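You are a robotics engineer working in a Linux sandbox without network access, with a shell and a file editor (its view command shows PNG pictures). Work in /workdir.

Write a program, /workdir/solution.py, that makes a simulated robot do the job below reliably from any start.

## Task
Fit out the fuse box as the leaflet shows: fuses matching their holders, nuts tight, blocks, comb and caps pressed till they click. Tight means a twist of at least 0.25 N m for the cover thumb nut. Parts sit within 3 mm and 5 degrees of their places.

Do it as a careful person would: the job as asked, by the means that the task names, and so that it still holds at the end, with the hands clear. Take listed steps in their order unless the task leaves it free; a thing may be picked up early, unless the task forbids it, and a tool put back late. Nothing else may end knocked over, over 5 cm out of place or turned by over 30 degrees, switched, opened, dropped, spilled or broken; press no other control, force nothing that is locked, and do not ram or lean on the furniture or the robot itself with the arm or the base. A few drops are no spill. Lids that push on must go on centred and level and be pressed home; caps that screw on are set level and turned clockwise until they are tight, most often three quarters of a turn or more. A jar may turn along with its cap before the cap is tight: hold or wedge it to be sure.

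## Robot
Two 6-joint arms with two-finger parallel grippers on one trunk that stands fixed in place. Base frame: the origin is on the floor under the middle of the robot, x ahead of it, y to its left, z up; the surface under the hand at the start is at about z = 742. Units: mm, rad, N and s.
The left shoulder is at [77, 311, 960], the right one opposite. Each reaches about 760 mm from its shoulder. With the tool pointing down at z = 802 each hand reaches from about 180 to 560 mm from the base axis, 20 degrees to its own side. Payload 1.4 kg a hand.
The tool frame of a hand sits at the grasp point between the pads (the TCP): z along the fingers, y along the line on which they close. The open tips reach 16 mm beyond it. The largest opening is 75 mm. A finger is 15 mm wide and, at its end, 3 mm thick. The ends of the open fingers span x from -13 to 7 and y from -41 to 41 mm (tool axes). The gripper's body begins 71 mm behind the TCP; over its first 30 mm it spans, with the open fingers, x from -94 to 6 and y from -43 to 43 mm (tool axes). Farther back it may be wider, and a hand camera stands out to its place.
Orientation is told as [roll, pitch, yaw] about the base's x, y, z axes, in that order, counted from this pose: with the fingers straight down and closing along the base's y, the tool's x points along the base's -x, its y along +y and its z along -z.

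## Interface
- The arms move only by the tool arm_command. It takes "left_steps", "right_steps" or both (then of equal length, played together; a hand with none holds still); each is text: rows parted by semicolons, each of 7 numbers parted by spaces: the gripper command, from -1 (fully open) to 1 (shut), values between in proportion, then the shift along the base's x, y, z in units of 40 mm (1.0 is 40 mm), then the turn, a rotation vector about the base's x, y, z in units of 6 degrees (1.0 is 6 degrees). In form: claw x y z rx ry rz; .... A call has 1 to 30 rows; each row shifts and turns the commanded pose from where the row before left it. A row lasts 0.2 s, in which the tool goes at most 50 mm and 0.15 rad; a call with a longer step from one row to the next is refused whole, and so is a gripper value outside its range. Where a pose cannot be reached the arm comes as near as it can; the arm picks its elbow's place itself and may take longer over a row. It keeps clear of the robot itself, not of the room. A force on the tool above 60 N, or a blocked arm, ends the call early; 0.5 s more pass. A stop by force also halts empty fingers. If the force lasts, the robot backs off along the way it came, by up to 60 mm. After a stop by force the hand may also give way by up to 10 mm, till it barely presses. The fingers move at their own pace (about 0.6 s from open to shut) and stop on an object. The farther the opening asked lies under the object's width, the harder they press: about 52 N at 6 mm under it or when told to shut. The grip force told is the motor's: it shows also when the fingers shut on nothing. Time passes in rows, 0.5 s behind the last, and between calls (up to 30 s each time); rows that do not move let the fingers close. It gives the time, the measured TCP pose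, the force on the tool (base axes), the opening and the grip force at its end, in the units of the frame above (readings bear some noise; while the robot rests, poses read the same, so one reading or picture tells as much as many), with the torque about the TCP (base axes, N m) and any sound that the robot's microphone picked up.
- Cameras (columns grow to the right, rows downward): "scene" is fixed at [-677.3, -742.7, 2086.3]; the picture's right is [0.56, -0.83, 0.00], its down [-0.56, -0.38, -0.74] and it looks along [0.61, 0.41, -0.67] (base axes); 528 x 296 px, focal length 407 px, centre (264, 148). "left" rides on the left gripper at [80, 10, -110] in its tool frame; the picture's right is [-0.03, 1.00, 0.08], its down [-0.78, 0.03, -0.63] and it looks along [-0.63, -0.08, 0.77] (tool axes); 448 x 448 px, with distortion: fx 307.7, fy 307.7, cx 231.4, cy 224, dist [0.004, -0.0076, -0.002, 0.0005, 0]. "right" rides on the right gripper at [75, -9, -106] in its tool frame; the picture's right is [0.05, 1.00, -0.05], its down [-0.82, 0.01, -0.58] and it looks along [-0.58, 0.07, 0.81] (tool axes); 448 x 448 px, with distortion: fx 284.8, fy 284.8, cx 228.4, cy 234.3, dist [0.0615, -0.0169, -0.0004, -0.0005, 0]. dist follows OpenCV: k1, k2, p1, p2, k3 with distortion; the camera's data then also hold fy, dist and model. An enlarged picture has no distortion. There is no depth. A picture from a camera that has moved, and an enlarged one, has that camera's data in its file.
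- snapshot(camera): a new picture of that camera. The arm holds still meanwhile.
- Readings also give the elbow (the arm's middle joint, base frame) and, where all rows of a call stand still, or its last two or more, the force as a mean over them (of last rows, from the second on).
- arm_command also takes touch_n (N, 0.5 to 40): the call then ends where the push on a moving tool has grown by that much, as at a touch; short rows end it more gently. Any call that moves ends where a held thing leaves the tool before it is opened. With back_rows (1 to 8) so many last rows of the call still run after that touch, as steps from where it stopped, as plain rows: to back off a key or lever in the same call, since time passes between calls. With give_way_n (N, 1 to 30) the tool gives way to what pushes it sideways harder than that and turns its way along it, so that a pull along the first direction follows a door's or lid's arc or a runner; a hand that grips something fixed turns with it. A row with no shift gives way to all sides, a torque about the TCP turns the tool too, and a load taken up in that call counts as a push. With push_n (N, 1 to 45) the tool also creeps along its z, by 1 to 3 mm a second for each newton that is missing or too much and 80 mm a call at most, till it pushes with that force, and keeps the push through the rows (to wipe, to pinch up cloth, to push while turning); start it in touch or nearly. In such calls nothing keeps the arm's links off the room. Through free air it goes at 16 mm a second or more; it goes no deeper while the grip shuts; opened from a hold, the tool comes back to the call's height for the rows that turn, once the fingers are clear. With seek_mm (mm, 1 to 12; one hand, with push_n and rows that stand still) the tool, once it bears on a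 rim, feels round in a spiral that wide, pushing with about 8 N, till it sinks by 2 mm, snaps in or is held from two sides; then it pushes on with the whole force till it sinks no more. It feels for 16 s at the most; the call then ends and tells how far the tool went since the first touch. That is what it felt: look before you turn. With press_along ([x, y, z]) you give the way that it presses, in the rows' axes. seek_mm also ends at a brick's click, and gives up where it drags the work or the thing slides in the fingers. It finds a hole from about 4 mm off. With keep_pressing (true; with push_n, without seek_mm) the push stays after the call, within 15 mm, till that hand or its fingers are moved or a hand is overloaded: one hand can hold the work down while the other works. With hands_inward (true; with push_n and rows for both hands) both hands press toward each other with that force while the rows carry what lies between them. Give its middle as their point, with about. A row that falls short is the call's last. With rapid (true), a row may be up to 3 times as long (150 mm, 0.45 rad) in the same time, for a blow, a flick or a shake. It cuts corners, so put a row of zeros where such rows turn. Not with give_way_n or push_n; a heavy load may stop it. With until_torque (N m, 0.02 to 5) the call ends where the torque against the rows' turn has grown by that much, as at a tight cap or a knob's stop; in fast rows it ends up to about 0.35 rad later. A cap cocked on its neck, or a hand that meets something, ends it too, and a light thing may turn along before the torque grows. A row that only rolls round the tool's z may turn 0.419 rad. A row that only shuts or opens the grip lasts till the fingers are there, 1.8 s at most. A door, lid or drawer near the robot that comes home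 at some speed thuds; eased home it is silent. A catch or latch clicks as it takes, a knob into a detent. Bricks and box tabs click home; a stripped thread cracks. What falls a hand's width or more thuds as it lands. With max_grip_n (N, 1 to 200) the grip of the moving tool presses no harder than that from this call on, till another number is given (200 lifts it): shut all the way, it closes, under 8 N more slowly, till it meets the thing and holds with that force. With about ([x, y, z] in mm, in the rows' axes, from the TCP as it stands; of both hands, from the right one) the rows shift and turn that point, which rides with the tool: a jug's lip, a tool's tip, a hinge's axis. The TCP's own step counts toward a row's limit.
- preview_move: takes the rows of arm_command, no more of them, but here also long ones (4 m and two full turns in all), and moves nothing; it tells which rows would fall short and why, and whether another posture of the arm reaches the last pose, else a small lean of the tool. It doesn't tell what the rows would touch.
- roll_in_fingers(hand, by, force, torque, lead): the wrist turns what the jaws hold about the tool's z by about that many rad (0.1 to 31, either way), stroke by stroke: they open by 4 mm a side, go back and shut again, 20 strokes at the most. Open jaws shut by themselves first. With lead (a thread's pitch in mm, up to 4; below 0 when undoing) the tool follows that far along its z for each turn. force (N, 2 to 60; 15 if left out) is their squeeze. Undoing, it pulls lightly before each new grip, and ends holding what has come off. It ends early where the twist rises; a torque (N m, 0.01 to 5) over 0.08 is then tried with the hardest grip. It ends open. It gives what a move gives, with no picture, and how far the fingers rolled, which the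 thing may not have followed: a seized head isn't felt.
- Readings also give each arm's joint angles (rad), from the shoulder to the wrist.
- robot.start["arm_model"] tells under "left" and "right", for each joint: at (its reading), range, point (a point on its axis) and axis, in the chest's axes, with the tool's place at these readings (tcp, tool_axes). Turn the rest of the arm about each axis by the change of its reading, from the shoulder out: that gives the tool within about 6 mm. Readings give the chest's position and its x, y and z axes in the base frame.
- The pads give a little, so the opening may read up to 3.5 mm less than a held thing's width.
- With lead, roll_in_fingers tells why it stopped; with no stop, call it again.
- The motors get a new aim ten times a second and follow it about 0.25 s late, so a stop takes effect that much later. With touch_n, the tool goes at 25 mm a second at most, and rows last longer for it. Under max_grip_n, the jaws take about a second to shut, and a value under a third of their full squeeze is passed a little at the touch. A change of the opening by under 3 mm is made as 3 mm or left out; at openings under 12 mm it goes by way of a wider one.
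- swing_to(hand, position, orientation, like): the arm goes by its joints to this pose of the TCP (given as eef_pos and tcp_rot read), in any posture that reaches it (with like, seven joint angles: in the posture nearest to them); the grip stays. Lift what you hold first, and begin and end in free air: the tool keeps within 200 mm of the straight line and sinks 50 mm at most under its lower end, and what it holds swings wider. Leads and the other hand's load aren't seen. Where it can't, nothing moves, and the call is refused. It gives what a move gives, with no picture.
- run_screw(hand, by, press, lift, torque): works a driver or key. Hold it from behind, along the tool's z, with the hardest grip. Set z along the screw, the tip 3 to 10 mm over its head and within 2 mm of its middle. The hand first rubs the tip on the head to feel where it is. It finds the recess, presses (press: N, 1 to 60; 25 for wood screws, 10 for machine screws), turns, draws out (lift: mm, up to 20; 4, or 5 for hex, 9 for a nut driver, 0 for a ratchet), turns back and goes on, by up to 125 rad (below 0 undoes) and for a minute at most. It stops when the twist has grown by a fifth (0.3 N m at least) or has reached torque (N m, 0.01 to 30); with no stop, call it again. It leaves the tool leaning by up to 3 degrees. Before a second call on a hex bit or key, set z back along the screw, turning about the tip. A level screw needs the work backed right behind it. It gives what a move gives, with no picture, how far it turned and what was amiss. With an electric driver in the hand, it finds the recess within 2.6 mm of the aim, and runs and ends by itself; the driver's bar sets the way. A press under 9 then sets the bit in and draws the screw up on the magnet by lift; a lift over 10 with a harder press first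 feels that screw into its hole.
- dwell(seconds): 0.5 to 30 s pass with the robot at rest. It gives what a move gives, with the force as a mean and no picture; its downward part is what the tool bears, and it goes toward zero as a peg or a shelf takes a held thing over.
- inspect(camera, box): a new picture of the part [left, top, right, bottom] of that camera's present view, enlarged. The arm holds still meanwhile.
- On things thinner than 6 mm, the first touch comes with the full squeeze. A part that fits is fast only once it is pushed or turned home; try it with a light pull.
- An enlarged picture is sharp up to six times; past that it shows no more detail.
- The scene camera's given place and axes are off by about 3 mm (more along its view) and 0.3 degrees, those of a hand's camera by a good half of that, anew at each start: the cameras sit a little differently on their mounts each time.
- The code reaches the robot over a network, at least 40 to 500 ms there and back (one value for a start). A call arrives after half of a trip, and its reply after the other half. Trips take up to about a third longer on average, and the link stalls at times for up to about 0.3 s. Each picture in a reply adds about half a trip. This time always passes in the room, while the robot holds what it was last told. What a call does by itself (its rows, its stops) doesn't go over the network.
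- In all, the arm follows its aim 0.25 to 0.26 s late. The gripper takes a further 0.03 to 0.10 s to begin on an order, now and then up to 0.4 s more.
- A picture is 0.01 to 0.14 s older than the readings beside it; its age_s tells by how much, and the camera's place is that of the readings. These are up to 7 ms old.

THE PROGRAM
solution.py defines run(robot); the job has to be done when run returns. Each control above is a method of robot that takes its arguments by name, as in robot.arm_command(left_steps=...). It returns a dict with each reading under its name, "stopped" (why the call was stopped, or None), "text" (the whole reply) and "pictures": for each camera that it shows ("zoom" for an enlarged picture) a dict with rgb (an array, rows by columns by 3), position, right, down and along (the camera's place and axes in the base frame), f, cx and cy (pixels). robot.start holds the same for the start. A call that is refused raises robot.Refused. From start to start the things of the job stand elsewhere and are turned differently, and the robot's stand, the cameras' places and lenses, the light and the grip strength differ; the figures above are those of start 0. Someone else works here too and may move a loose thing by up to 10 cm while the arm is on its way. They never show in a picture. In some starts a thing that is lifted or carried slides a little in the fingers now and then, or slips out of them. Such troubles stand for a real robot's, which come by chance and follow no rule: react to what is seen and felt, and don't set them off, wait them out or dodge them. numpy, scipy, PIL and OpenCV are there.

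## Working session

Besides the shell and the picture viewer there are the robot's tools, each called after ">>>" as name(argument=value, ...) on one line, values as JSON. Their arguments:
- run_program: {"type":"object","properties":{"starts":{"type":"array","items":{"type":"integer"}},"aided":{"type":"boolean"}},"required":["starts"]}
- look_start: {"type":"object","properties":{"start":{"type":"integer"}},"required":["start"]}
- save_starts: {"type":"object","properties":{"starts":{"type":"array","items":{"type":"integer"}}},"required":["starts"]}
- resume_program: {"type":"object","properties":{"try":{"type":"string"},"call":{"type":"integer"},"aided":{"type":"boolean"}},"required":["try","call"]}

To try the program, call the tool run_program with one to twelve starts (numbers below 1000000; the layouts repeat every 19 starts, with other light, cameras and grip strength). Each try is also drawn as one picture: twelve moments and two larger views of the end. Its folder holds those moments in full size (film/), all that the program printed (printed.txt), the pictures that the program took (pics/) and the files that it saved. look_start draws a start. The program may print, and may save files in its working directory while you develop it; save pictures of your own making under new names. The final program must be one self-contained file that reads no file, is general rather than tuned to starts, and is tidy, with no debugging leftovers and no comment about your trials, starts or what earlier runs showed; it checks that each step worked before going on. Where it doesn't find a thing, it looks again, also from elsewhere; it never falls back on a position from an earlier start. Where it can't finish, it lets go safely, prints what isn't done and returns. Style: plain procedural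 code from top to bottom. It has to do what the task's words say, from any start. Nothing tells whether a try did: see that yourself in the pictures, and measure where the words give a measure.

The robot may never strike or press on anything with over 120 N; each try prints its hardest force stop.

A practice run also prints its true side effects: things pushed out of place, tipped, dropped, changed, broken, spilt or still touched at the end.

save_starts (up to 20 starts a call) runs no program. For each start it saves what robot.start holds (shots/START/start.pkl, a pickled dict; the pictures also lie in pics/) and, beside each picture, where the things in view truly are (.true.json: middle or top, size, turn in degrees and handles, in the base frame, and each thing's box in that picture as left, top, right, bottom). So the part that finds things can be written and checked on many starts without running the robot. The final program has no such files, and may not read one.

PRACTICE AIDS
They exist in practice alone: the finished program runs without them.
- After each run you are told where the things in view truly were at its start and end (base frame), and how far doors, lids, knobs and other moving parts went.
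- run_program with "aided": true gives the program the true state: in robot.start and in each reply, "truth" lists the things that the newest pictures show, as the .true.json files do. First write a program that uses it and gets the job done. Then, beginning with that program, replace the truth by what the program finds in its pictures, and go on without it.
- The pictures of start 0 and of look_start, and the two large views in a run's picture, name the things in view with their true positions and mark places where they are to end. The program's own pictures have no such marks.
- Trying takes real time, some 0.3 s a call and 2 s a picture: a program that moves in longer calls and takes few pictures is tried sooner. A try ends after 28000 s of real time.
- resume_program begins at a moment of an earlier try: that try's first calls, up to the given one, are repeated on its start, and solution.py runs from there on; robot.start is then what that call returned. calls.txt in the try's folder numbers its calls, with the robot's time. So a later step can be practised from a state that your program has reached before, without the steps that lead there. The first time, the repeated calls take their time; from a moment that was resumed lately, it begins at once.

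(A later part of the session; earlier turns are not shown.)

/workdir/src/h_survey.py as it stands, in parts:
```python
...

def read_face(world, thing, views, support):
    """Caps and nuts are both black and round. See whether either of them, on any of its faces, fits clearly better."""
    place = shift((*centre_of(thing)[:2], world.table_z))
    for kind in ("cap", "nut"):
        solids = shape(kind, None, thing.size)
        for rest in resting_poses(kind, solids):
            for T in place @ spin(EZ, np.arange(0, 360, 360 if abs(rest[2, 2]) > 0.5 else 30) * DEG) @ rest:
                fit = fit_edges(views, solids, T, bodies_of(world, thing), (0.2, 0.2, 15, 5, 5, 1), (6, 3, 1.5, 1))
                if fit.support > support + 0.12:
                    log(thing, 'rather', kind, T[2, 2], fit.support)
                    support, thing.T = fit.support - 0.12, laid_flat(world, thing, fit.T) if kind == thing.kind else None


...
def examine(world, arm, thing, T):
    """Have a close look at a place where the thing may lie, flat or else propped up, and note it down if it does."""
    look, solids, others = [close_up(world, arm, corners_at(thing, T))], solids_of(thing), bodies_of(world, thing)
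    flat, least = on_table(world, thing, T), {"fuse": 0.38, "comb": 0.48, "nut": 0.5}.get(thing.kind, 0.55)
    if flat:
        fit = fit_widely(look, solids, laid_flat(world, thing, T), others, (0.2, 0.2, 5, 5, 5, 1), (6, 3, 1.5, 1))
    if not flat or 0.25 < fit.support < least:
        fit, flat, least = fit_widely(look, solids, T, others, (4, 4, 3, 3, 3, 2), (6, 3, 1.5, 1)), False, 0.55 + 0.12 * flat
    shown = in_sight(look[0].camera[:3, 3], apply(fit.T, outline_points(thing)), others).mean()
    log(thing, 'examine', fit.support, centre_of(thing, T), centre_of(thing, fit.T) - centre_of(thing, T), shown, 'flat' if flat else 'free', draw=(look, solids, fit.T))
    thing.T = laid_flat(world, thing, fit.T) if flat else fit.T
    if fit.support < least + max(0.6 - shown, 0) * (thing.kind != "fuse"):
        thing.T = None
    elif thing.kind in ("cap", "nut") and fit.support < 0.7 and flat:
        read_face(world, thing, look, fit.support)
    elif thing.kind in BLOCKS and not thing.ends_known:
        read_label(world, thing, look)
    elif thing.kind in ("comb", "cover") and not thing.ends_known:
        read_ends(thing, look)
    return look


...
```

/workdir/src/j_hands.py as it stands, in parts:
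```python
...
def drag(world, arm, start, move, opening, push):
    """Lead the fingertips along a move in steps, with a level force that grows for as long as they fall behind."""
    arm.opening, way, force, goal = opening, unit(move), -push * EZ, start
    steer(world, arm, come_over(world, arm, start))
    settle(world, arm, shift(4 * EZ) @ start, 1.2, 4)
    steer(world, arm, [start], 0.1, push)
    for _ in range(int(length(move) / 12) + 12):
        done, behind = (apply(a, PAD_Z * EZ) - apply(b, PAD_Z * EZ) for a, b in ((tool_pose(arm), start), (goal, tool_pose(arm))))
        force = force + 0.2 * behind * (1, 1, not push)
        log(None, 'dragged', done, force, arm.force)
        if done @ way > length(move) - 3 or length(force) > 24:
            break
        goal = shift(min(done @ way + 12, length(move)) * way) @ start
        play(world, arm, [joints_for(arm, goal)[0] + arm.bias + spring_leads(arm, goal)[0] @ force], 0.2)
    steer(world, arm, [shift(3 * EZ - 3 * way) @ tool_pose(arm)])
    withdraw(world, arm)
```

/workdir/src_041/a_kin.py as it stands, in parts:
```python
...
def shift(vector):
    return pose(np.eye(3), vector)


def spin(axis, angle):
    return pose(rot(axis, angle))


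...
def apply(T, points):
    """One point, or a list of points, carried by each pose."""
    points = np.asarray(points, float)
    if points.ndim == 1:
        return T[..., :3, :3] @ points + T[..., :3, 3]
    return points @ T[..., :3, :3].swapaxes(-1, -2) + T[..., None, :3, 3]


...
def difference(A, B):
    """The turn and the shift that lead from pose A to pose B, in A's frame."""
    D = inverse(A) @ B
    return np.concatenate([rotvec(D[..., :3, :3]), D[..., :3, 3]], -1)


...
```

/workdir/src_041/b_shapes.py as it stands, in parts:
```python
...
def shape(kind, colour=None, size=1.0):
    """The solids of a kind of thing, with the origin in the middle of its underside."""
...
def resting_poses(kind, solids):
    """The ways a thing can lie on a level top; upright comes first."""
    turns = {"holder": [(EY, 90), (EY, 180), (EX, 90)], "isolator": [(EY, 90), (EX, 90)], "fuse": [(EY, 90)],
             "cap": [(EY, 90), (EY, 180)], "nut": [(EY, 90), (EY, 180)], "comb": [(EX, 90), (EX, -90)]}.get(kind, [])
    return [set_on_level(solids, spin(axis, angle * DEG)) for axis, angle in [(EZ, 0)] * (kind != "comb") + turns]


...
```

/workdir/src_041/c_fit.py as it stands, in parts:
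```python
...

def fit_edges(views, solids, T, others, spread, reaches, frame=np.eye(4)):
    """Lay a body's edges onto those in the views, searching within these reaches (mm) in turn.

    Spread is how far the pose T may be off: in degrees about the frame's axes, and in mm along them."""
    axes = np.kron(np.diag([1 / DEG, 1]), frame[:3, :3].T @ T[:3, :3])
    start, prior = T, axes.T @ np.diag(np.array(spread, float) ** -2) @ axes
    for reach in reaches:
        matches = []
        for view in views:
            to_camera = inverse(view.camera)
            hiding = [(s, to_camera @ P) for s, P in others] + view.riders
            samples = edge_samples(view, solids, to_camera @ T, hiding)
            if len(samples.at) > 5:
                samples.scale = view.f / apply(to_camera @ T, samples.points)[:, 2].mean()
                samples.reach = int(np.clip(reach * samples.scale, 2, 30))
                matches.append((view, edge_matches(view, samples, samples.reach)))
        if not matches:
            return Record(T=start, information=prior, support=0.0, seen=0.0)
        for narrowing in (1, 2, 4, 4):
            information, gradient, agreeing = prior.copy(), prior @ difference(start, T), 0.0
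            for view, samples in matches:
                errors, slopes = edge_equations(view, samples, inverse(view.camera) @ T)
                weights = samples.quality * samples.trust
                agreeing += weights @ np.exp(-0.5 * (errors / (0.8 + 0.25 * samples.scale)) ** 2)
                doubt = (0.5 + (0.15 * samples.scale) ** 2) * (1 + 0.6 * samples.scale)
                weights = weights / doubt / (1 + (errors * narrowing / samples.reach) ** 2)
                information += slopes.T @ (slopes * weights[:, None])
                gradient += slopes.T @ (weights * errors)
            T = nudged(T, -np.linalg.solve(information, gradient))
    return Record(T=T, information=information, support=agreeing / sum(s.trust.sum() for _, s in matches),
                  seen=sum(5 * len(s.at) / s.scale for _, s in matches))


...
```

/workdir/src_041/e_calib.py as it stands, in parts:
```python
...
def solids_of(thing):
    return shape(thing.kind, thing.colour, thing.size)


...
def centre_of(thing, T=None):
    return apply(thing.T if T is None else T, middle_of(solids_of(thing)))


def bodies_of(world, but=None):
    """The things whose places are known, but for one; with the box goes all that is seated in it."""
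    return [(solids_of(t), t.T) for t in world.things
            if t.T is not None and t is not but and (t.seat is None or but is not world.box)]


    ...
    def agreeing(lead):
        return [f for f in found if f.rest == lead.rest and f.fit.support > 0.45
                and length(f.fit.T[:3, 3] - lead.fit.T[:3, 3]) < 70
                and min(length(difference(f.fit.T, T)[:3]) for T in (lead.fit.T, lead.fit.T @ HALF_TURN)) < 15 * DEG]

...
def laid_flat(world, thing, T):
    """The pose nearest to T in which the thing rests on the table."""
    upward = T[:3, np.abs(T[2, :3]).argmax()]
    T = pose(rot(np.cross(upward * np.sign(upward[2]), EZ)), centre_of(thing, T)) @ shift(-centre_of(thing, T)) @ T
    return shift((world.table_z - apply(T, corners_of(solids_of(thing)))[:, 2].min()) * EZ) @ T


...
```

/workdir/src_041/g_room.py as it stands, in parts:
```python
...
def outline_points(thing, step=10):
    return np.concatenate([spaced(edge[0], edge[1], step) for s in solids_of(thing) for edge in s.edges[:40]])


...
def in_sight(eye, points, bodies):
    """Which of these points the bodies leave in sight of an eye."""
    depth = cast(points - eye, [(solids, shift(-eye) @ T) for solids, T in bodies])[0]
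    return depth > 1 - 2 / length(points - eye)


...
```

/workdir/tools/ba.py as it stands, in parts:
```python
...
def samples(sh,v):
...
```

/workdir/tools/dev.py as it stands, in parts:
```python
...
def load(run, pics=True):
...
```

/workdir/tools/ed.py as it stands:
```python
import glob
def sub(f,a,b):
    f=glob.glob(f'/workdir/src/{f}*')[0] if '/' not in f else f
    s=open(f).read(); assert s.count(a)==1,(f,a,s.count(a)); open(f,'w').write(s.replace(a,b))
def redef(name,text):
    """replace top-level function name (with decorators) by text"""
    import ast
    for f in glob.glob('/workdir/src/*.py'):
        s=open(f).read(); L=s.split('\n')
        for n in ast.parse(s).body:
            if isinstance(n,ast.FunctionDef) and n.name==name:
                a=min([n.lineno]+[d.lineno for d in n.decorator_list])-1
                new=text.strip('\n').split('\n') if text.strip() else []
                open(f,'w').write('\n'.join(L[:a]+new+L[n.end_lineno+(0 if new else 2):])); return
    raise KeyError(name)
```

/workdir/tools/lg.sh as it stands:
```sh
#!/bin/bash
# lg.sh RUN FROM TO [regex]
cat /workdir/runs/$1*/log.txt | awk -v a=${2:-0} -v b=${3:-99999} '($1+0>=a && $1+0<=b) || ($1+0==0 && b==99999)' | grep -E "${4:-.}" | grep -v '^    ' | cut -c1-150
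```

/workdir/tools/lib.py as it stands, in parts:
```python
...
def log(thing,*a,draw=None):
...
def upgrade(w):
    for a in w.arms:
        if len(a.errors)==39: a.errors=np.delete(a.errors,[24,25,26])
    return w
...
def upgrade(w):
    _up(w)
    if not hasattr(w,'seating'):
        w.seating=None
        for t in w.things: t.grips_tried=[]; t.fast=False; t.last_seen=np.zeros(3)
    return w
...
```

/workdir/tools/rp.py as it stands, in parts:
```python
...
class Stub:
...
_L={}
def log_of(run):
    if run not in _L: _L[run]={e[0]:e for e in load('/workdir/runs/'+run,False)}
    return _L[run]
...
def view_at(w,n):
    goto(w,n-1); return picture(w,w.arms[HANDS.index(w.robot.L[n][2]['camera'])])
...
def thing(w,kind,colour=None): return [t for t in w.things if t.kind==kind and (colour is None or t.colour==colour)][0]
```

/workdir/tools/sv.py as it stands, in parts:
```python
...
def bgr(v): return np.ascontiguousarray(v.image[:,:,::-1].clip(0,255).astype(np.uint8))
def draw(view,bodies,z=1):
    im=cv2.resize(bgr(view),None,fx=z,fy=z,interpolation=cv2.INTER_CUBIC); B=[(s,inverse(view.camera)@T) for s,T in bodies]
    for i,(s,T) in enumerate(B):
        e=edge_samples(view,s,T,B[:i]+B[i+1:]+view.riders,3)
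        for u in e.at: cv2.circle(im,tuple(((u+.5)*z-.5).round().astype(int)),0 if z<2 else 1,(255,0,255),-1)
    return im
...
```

```bash
cd /workdir && python3 - <<'E'
import sys; sys.path[:0]=['/workdir/tools']
from rp import *
run='042_start237'
w=pickle.load(open(f'runs/{run}/ck487.pkl','rb')); w.robot=Stub(log_of(run)); upgrade(w)
v=view_at(w,156); ims=[bgr(v)]
place=shift((735,-76,w.table_z))
for kind in('cap','nut'):
    solids=shape(kind,None,w.size)
    for rest in resting_poses(kind,solids):
        fits=[fit_edges([v],solids,T,[],(0.2,0.2,15,5,5,1),(6,3,1.5,1)) for T in place@spin(EZ,np.arange(0,360,360 if abs(rest[2,2])>.5 else 30)*DEG)@rest]
        f=max(fits,key=lambda f:f.support); print(kind,rest[2,2].round(),round(f.support,2),round(f.seen)); ims.append(draw(v,[(solids,f.T)]))
ims=[cv2.resize(i,(300,300)) for i in ims]; ims.append(ims[0]*0)
cv2.imwrite('/tmp/a.png',np.vstack([np.hstack(ims[:4]),np.hstack(ims[4:])]))
E
```

```text
cap 1.0 0.49 67
cap 0.0 0.75 54
cap -1.0 0.3 78
nut 1.0 0.77 190
nut 0.0 0.63 156
nut -1.0 0.47 152
```

View /tmp/a.png

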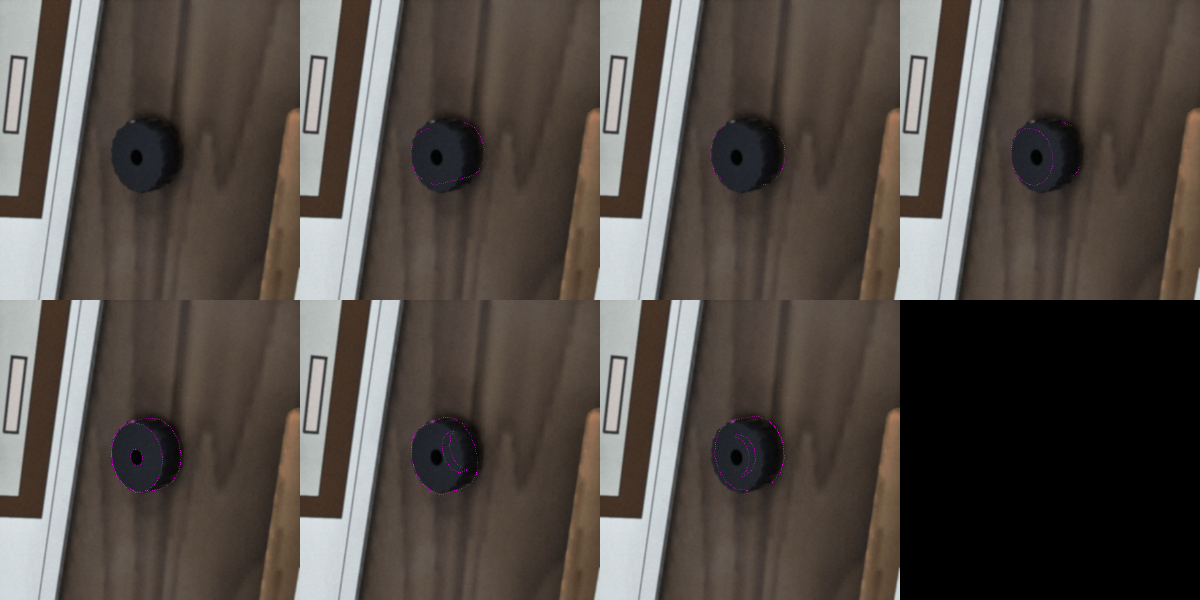

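```bash
cd /workdir && python3 - <<'E'
import sys; sys.path[:0]=['/workdir/tools']
from ed import *
sub('c_','''            return Record(T=start, information=prior, support=0.0, seen=0.0)''','''            return Record(T=start, information=prior, support=0.0, seen=0.0, all_round=0.0)''')
sub('c_','''            information, gradient, agreeing = prior.copy(), prior @ difference(start, T), 0.0
''','''            information, gradient = prior.copy(), prior @ difference(start, T)
''')
sub('c_','''                agreeing += weights @ np.exp(-0.5 * (errors / (0.8 + 0.25 * samples.scale)) ** 2)
''','''                samples.agreeing = weights * np.exp(-0.5 * (errors / (0.8 + 0.25 * samples.scale)) ** 2)
''')
sub('c_','''    return Record(T=T, information=information, support=agreeing / sum(s.trust.sum() for _, s in matches),
                  seen=sum(5 * len(s.at) / s.scale for _, s in matches))
''','''    agreeing, trust, seen = np.sum([(s.agreeing.sum(), s.trust.sum(), 5 * len(s.at) / s.scale) for _, s in matches], 0)
    return Record(T=T, information=information, support=agreeing / trust, seen=seen, all_round=all_round(matches[0][1]))
''')
sub('c_','''def fit_edges(''','''def all_round(samples):
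    """The share of the edges that agree with the picture, on the worse four of a body's eight sides."""
    sides = (np.arctan2(*(samples.at - (samples.at.min(0) + samples.at.max(0)) / 2).T) // (45 * DEG)).astype(int) % 8
    return np.sort(np.bincount(sides, samples.agreeing, 8) / (np.bincount(sides, samples.trust, 8) + 1))[:4].mean()


def fit_edges(''')
E
cat > tools/blackds.py <<'E'
import sys; sys.path[:0]=['/workdir/tools']
from rp import *
import rp,re,multiprocessing
def one(run):
    out=[];seen={}
    cks=sorted(int(f.split('ck')[-1][:-4]) for f in glob.glob(f'/workdir/runs/{run}/ck*.pkl'))
    if not cks or not os.path.exists(f'/workdir/runs/{run}/log.pkl'): return out
    for line in open(f'/workdir/runs/{run}/log.txt'):
        m=re.match(r'(\d+) (nut|cap) examine (\S+) \[(.*?)\] \[(.*?)\].* #(\d+)',line)
        if not m or float(m[3])<.42: continue
        n=int(m[1]); c=np.array(m[4].split(),float)+np.array(m[5].split(),float); key=tuple((c[:2]/30).round())
        seen[key]=seen.get(key,0)+1
        if seen[key]>3 or (m[2]=='cap' and float(m[3])>.9 and n%3): continue
        w=pickle.load(open(f'/workdir/runs/{run}/ck{max([k for k in cks if k<=n] or cks[:1])}.pkl','rb')); w.robot=Stub(log_of(run)); upgrade(w)
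        if c[2]>w.table_z+22: continue
        v=view_at(w,n); others=[(solids_of(t),t.T) for t in w.things if t.T is not None and t.kind not in('cap','nut')]
        place=shift((*c[:2],w.table_z)); r=[]
        for kind in('cap','nut'):
            solids=shape(kind,None,w.size)
            for rest in resting_poses(kind,solids):
                fits=[fit_edges([v],solids,T,others,(0.2,0.2,15,5,5,1),(6,3,1.5,1)) for T in place@spin(EZ,np.arange(0,360,360 if abs(rest[2,2])>.5 else 30)*DEG)@rest]
                f=max(fits,key=lambda f:f.support); r.append((f.support,f.all_round))
        out.append((run,int(m[6]),m[2],float(m[3]),np.array(r),cv2.resize(bgr(v)[60:-60,60:-60],(96,96),interpolation=cv2.INTER_AREA)))
    rp._L.clear(); return out
if __name__=='__main__':
    cv2.setNumThreads(1)
    runs=[d.split('/')[-1] for r in('039','041','042') for d in sorted(glob.glob(f'/workdir/runs/{r}_*'))]
    R=sum(multiprocessing.Pool(2,maxtasksperchild=1).map(one,runs,1),[]); pickle.dump(R,open('/workdir/v/black.pkl','wb')); print(len(R))
E
time python3 tools/blackds.py
```

```text
165
real	0m27.921s
user	0m47.717s
sys	0m1.286s
```

```bash
cd /workdir && python3 - <<'E'
import pickle,numpy as np,cv2
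R=pickle.load(open('v/black.pkl','rb'))
N=['C','c','K','N','n','U']
R=[r for r in R if not(r[4][0,1]>.75)]
R.sort(key=lambda r:-r[4][:,1].max())
ims=[]
for run,k,kind,s,r,im in R:
    b=r[:,1].argmax(); im=im.copy(); o=np.argsort(-r[:,1])[1]
    cv2.putText(im,f'{N[b]} {r[b,0]*100:.0f} {r[b,1]*100:.0f}',(1,11),0,.42,(0,255,255),1)
    cv2.putText(im,f'{N[o]} {r[o,0]*100:.0f} {r[o,1]*100:.0f}',(1,93),0,.42,(0,255,0),1); ims.append(im)
print(len(ims)); ims+=[ims[0]*0]*(-len(ims)%14)
cv2.imwrite('/tmp/a.png',np.vstack([np.hstack(ims[i:i+14]) for i in range(0,len(ims),14)]))
E
```

```text
158
```

View /tmp/a.png

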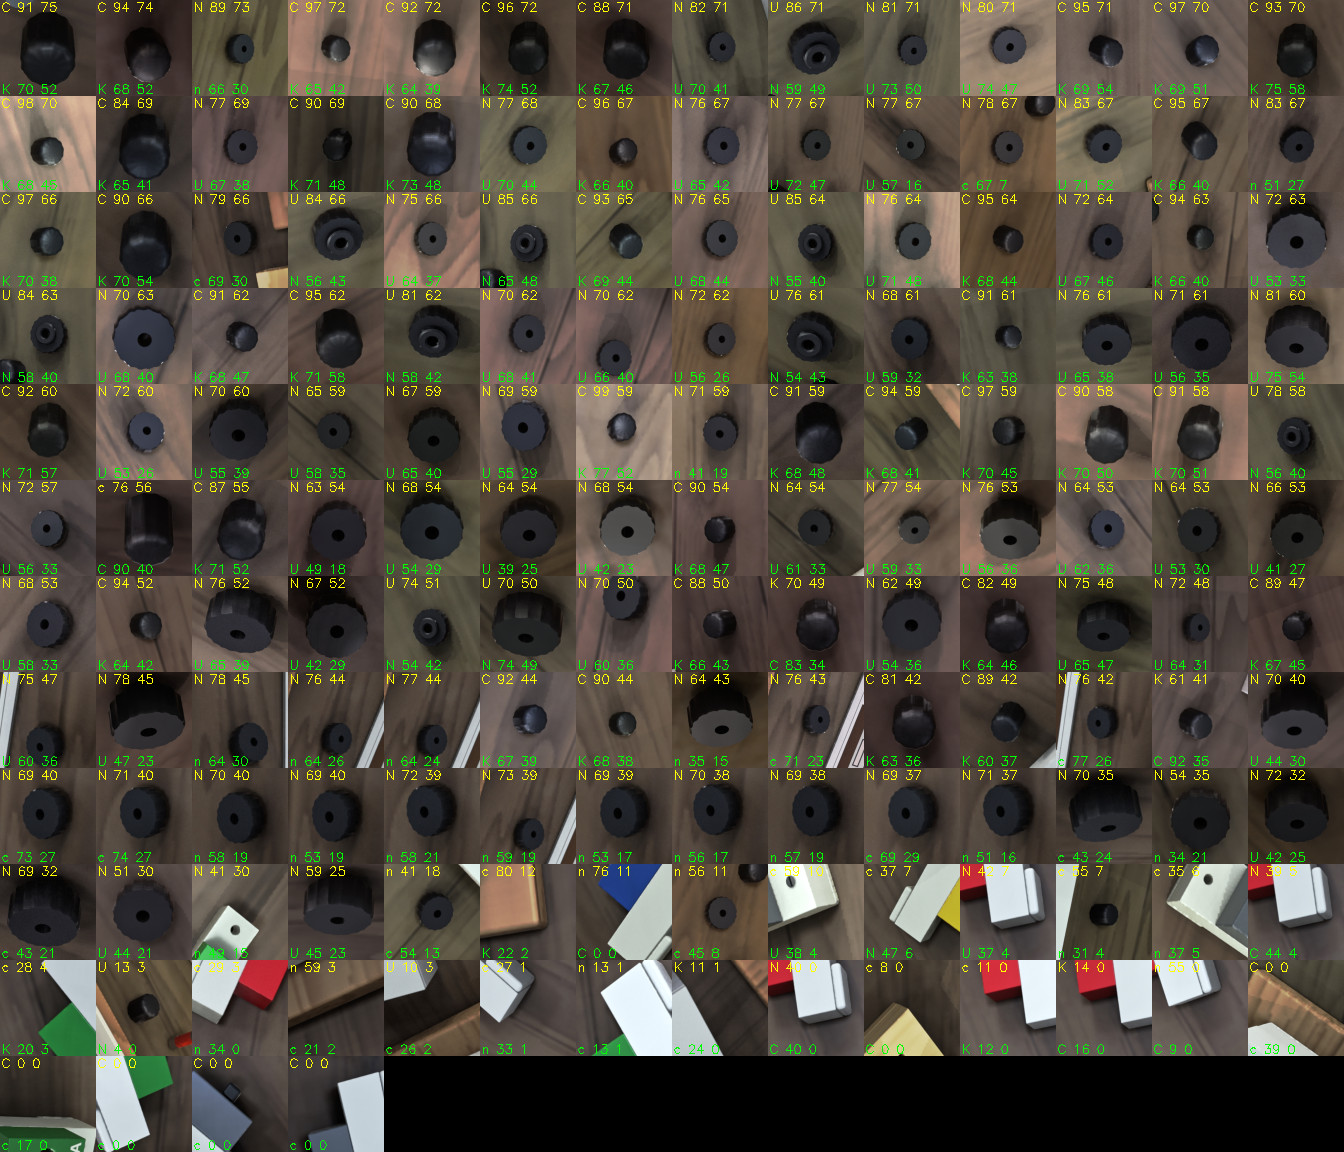

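```bash
cd /workdir && cat > /tmp/e2.py <<'E'
import sys; sys.path[:0]=['/workdir/tools']
from ed import *
redef('read_face','''
def read_face(world, thing, views):
    """Caps and nuts are both black and round. See which of them fits best, and on which of its faces."""
    place, options = shift((*centre_of(thing)[:2], world.table_z)), [(thing.kind, thing.T)]
    for kind in ("cap", "nut"):
        for rest in resting_poses(kind, shape(kind, None, thing.size)):
            options += [(kind, T) for T in place @ spin(EZ, np.arange(0, 360, 360 if abs(rest[2, 2]) > 0.5 else 30) * DEG) @ rest]
    fits = [fit_edges(views, shape(kind, None, thing.size), T, bodies_of(world, thing), (0.2, 0.2, 15, 5, 5, 1), (6, 3, 1.5, 1))
            for kind, T in options]
    best = np.argmax([fit.support + fit.all_round + 0.1 * (fit.T[2, 2] > 0.5) + 0.1 * (fit is fits[0]) for fit in fits])
    if best:
        log(thing, 'rather', options[best][0], fits[best].T[2, 2], fits[best].support, fits[best].all_round, fits[0].all_round)
        thing.T = laid_flat(world, thing, fits[best].T) if options[best][0] == thing.kind else None
''')
sub('h_','''    shown = in_sight(look[0].camera[:3, 3], apply(fit.T, outline_points(thing)), others).mean()
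''','')
sub('h_',"shown, 'flat' if flat","fit.all_round, 'flat' if flat")
sub('h_','''    if fit.support < least + max(0.6 - shown, 0) * (thing.kind != "fuse"):
        thing.T = None
    elif thing.kind in ("cap", "nut") and fit.support < 0.7 and flat:
        read_face(world, thing, look, fit.support)
''','''    if fit.support < least or thing.kind in ("cap", "nut") and fit.all_round < 0.18:
        thing.T = None
    elif thing.kind in ("cap", "nut") and fit.support < 0.85 and flat:
        read_face(world, thing, look)
''')
E
python3 /tmp/e2.py
tools/lg.sh 042_start246 243 275 'dragged|found' | cut -c1-110;  tools/lg.sh 042_start246 1482 1600 'dragged|found' | cut -c1-110; tools/lg.sh 042_start246 0 9999 'DONE' | awk '{printf "%s %s %s %s %s; ",$1,$2,$4,$5,$6}'; tools/lg.sh 042_start237 0 9999 'TROU|DRAG|SLIDE'
```

```text
248  dragged [-0.9 -0.9 1.2] [0.2 0.2 -0.2] [-6.6 -2.3 -0.1] 
249  dragged [-1.7 1.1 0.3] [-2.1 0.0 -0.3] [4.7 0.8 0.8] 
250  dragged [-4.3 1.0 0.2] [-3.9 -0.1 -0.3] [3.1 0.2 1.1] 
251  dragged [-6.0 1.2 0.7] [-6.0 -0.3 -0.5] [7.8 0.7 1.7] 
252  dragged [-10.9 1.2 1.1] [-7.4 -0.5 -0.7] [7.3 0.1 1.6] 
253  dragged [-18.3 1.0 3.2] [-8.4 -0.5 -1.3] [11.0 0.6 3.6] 
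254  dragged [-28.3 0.2 5.2] [-8.8 -0.4 -2.4] [8.7 -0.4 5.6] 
255  dragged [-35 0.7 6.0] [-9.8 -0.4 -3.6] [11.6 1.1 6.1] 
256  dragged [-45 0.5 6.6] [-10.2 -0.3 -4.9] [6.0 -1.0 6.5] 
257  dragged [-54 0.6 6.6] [-10.7 -0.1 -6.2] [10.4 0.1 8.8] 
258  dragged [-64 0.3 5.4] [-11.1 0.1 -7.3] [10.8 -0.3 9.7] 
259  dragged [-72 1.4 5.0] [-12.0 0.2 -8.3] [14.3 0.5 9.0] 
260  dragged [-82 2.7 4.1] [-12.4 0.0 -9.1] [10.8 -1.0 9.5] 
261  dragged [-92 3.0 3.6] [-12.7 -0.1 -9.8] [12.3 0.5 13.4] 
262  dragged [-102 2.3 2.7] [-13.2 -0.1 -10.4] [13.1 0.6 12.8] 
263  dragged [-113 1.7 1.7] [-12.1 0.0 -10.7] [11.5 0.8 12.9] 
267 box found .72 [-1.3 3.5 3.5 0.1] #26
1491  dragged [0.4 -0.7 0.9] [-0.1 0.1 -0.2] [-0.8 -0.6 -0.5] 
1492  dragged [2.7 0.7 -1.1] [1.9 -0.1 0.0] [-4.9 2.3 4.4] 
1493  dragged [3.8 1.0 -0.4] [4.0 -0.4 0.1] [-6.8 3.0 3.1] 
1494  dragged [4.7 1.6 -0.0] [6.2 -0.9 0.1] [-9.7 3.6 2.7] 
1495  dragged [5.6 2.2 0.3] [8.4 -1.5 0.1] [-10.8 5.3 1.8] 
1496  dragged [23.4 -10.7 7.8] [7.3 0.5 -1.5] [-11.3 3.6 1.7] 
1497  dragged [31 1.1 -0.7] [8.2 -0.0 -1.4] [-10.0 3.2 2.4] 
1498  dragged [59 3.4 3.9] [5.1 -1.1 -2.1] [-7.3 5.9 1.4] 
1499  dragged [58 -12.8 -0.3] [7.6 0.9 -2.1] [-9.7 2.9 4.1] 
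1500  dragged [71 2.8 -0.7] [7.5 -0.3 -1.9] [-7.3 2.3 2.2] 
1501  dragged [77 -4.2 -1.0] [8.6 -0.2 -1.7] [-12.1 4.1 2.8] 
1502  dragged [98 1.3 0.6] [6.7 -1.3 -1.9] [-8.7 2.5 0.3] 
1503  dragged [98 -9.5 -0.3] [7.8 -0.3 -1.8] [-12.1 6.2 2.1] 
1504  dragged [99 -6.0 -0.4] [8.6 0.0 -1.7] [-11.4 1.2 1.9] 
1505  dragged [105 0.4 -0.0] [8.3 -1.0 -1.7] [-7.9 1.4 1.1] 
1510 box found .65 [0.3 -1.2 -0.4 0.0] #165
299 isol T[0.4 0.3 0.1]0; 398 bhold T[-0.6 0.5 0.4]0; 478 rhold T[-0.7 -0.8 0.4]1; 543 ghold T[0.1 0.2 0.4]0; 618 yhold T[-0.1 -0.1 0.4]0; 675 comb T[-0.5 -0.3 0.5]0; 736 cove T[-0.0 1.0 0.5]0; 886 nut T[-0.5 0.9 1.0]0; 1054 nut T[-0.5 -0.3 1.0]0; 1093 bfuse T[-0.7 0.3 0.5]0; 1168 rfuse T[-0.8 0.2 0.5]0; 1233 gfuse T[0.0 0.1 0.5]0; 1302 yfuse T[-0.0 1.1 0.5]0; 1341 cap T[-0.5 0.5 0.5]0; 1380 cap T?  ; 1428 cap T?  ; 1482 cap T[-0.2 0.1 0.5]0; 935  TROUBLE the fingers closed to 0.0 mm, not on the nut @ make_room deliver pick_up close_on 
971 box SLIDE -130.1 ('left', array([ 0.34,  0.  , -0.94])) 
1001 cap DRAG [-60 -20.0 0.0] right [0.7 0.5 -0.6] [21.8 7.3 8.0] 
1052  TROUBLE that is out of the right arm's reach @ make_room deliver pick_up steer 
1059 cap DRAG [-80 60 0.0] right [0.6 0.1 -0.8] [20.0 -15.0 -3.4] 
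1090 cap DRAG [-60 40 0.0] right [0.6 0.3 -0.8] [21.1 -14.1 -5.4] 
1172  TROUBLE no hand reaches the cap @ make_room deliver free_up draw_nearer 
1179  TROUBLE no hand reaches the cap @ make_room deliver free_up draw_nearer 
1186  TROUBLE no hand reaches the cap @ make_room deliver free_up draw_nearer 
1193  TROUBLE no hand reaches the cap @ do_job persist make_room deliver free_up draw_nearer 
```

```bash
cd /workdir && python3 - <<'E'
import sys; sys.path[:0]=['/workdir/tools']
from ed import *
sub('j_','''        force = force + 0.2 * behind * (1, 1, not push)
''','''        force = np.maximum(force + 0.2 * behind * (1, 1, not push), (-np.inf, -np.inf, -4))
''')
from dev import *
import collections
for r in('042_start237','042_start246','041_start209','041_start213','041_start227'):
    L=load('/workdir/runs/'+r,False); a,b=L[0][3],L[-1][3]; g=collections.Counter(); c=collections.Counter()
    for p,e in zip(L,L[1:]): g[e[1]]+=e[3]['wall']-p[3]['wall']-(e[3]['cpu']-p[3]['cpu']); c[e[1]]+=1
    print(r,time.strftime('%H:%M',time.gmtime(a['wall'])),round((b['wall']-a['wall'])/60),'cpu',round((b['cpu']-a['cpu'])/60,1),{k:(c[k],round(v/60,1)) for k,v in g.items()})
E
```

```text
042_start237 00:33 29 cpu 4.6 {'arm_command': (622, 19.9), 'inspect': (552, 4.0), 'dwell': (24, 0.5)}
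042_start246 00:33 50 cpu 1.9 {'arm_command': (1095, 43.9), 'inspect': (416, 4.6), 'dwell': (4, 0.1)}
041_start209 22:55 48 cpu 2.8 {'arm_command': (1005, 37.1), 'inspect': (623, 7.8), 'dwell': (24, 0.6)}
041_start213 22:55 61 cpu 2.5 {'arm_command': (1266, 52.9), 'inspect': (483, 5.2), 'dwell': (20, 0.5)}
041_start227 22:55 42 cpu 4.0 {'arm_command': (963, 32.2), 'inspect': (623, 5.7), 'dwell': (31, 0.6)}
```

```bash
cd /workdir && python3 - <<'E'
import pickle,glob,time,os
for d in sorted(glob.glob('runs/039_*')+glob.glob('runs/041_*')+glob.glob('runs/020_*')):
    if os.path.exists(d+'/log.pkl'):
        e=pickle.load(open(d+'/log.pkl','rb')); print(d[5:8],d[-3:],time.strftime('%H:%M',time.gmtime(e[3]['wall'])),time.strftime('%H:%M',time.gmtime(os.path.getmtime(d+'/log.pkl'))),time.strftime('%H:%M',time.gmtime(os.path.getmtime(d+'/film.png'))),end='; ')
E
free -m
```

```text
020 190 15:10 15:14 00:00; 020 191 15:10 15:14 00:00; 020 192 15:11 15:15 00:00; 020 193 15:11 15:15 00:00; 020 194 15:10 15:15 00:00; 020 195 15:10 15:14 00:00; 020 196 15:10 15:19 00:00; 020 197 15:10 15:14 00:00; 020 198 15:10 15:14 00:00; 020 199 15:10 15:14 00:00; 039 191 21:04 21:33 00:00; 039 192 21:03 21:27 00:00; 039 197 21:03 22:03 00:00; 039 203 21:04 22:25 00:00; 039 204 21:04 22:28 00:00; 039 205 21:04 21:59 00:00; 039 206 21:04 21:38 00:00; 039 207 21:04 21:37 00:00; 041 209 22:55 23:43 00:00; 041 212 22:55 23:06 00:00; 041 213 22:55 23:56 00:00; 041 214 22:55 00:21 00:00; 041 218 22:54 00:01 00:00; 041 227 22:55 23:37 00:00;                total        used        free      shared  buff/cache   available
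Mem:            3984         392        3250          13         605        3592
Swap:              0           0           0
```

```bash
cd /workdir; rm -rf src_043; cp -r src src_043; (nohup sh -c 'for i in $(seq 100); do free -m | awk "/Mem/{print \$7}"; sleep 20; done' > /tmp/mem.txt 2>&1 &) ; python3 tools/build.py
```

```text
lines 2217 undefined {'trouble'} unused set() long 6
undefined in persist {'trouble'}
undefined in run {'trouble'}
```

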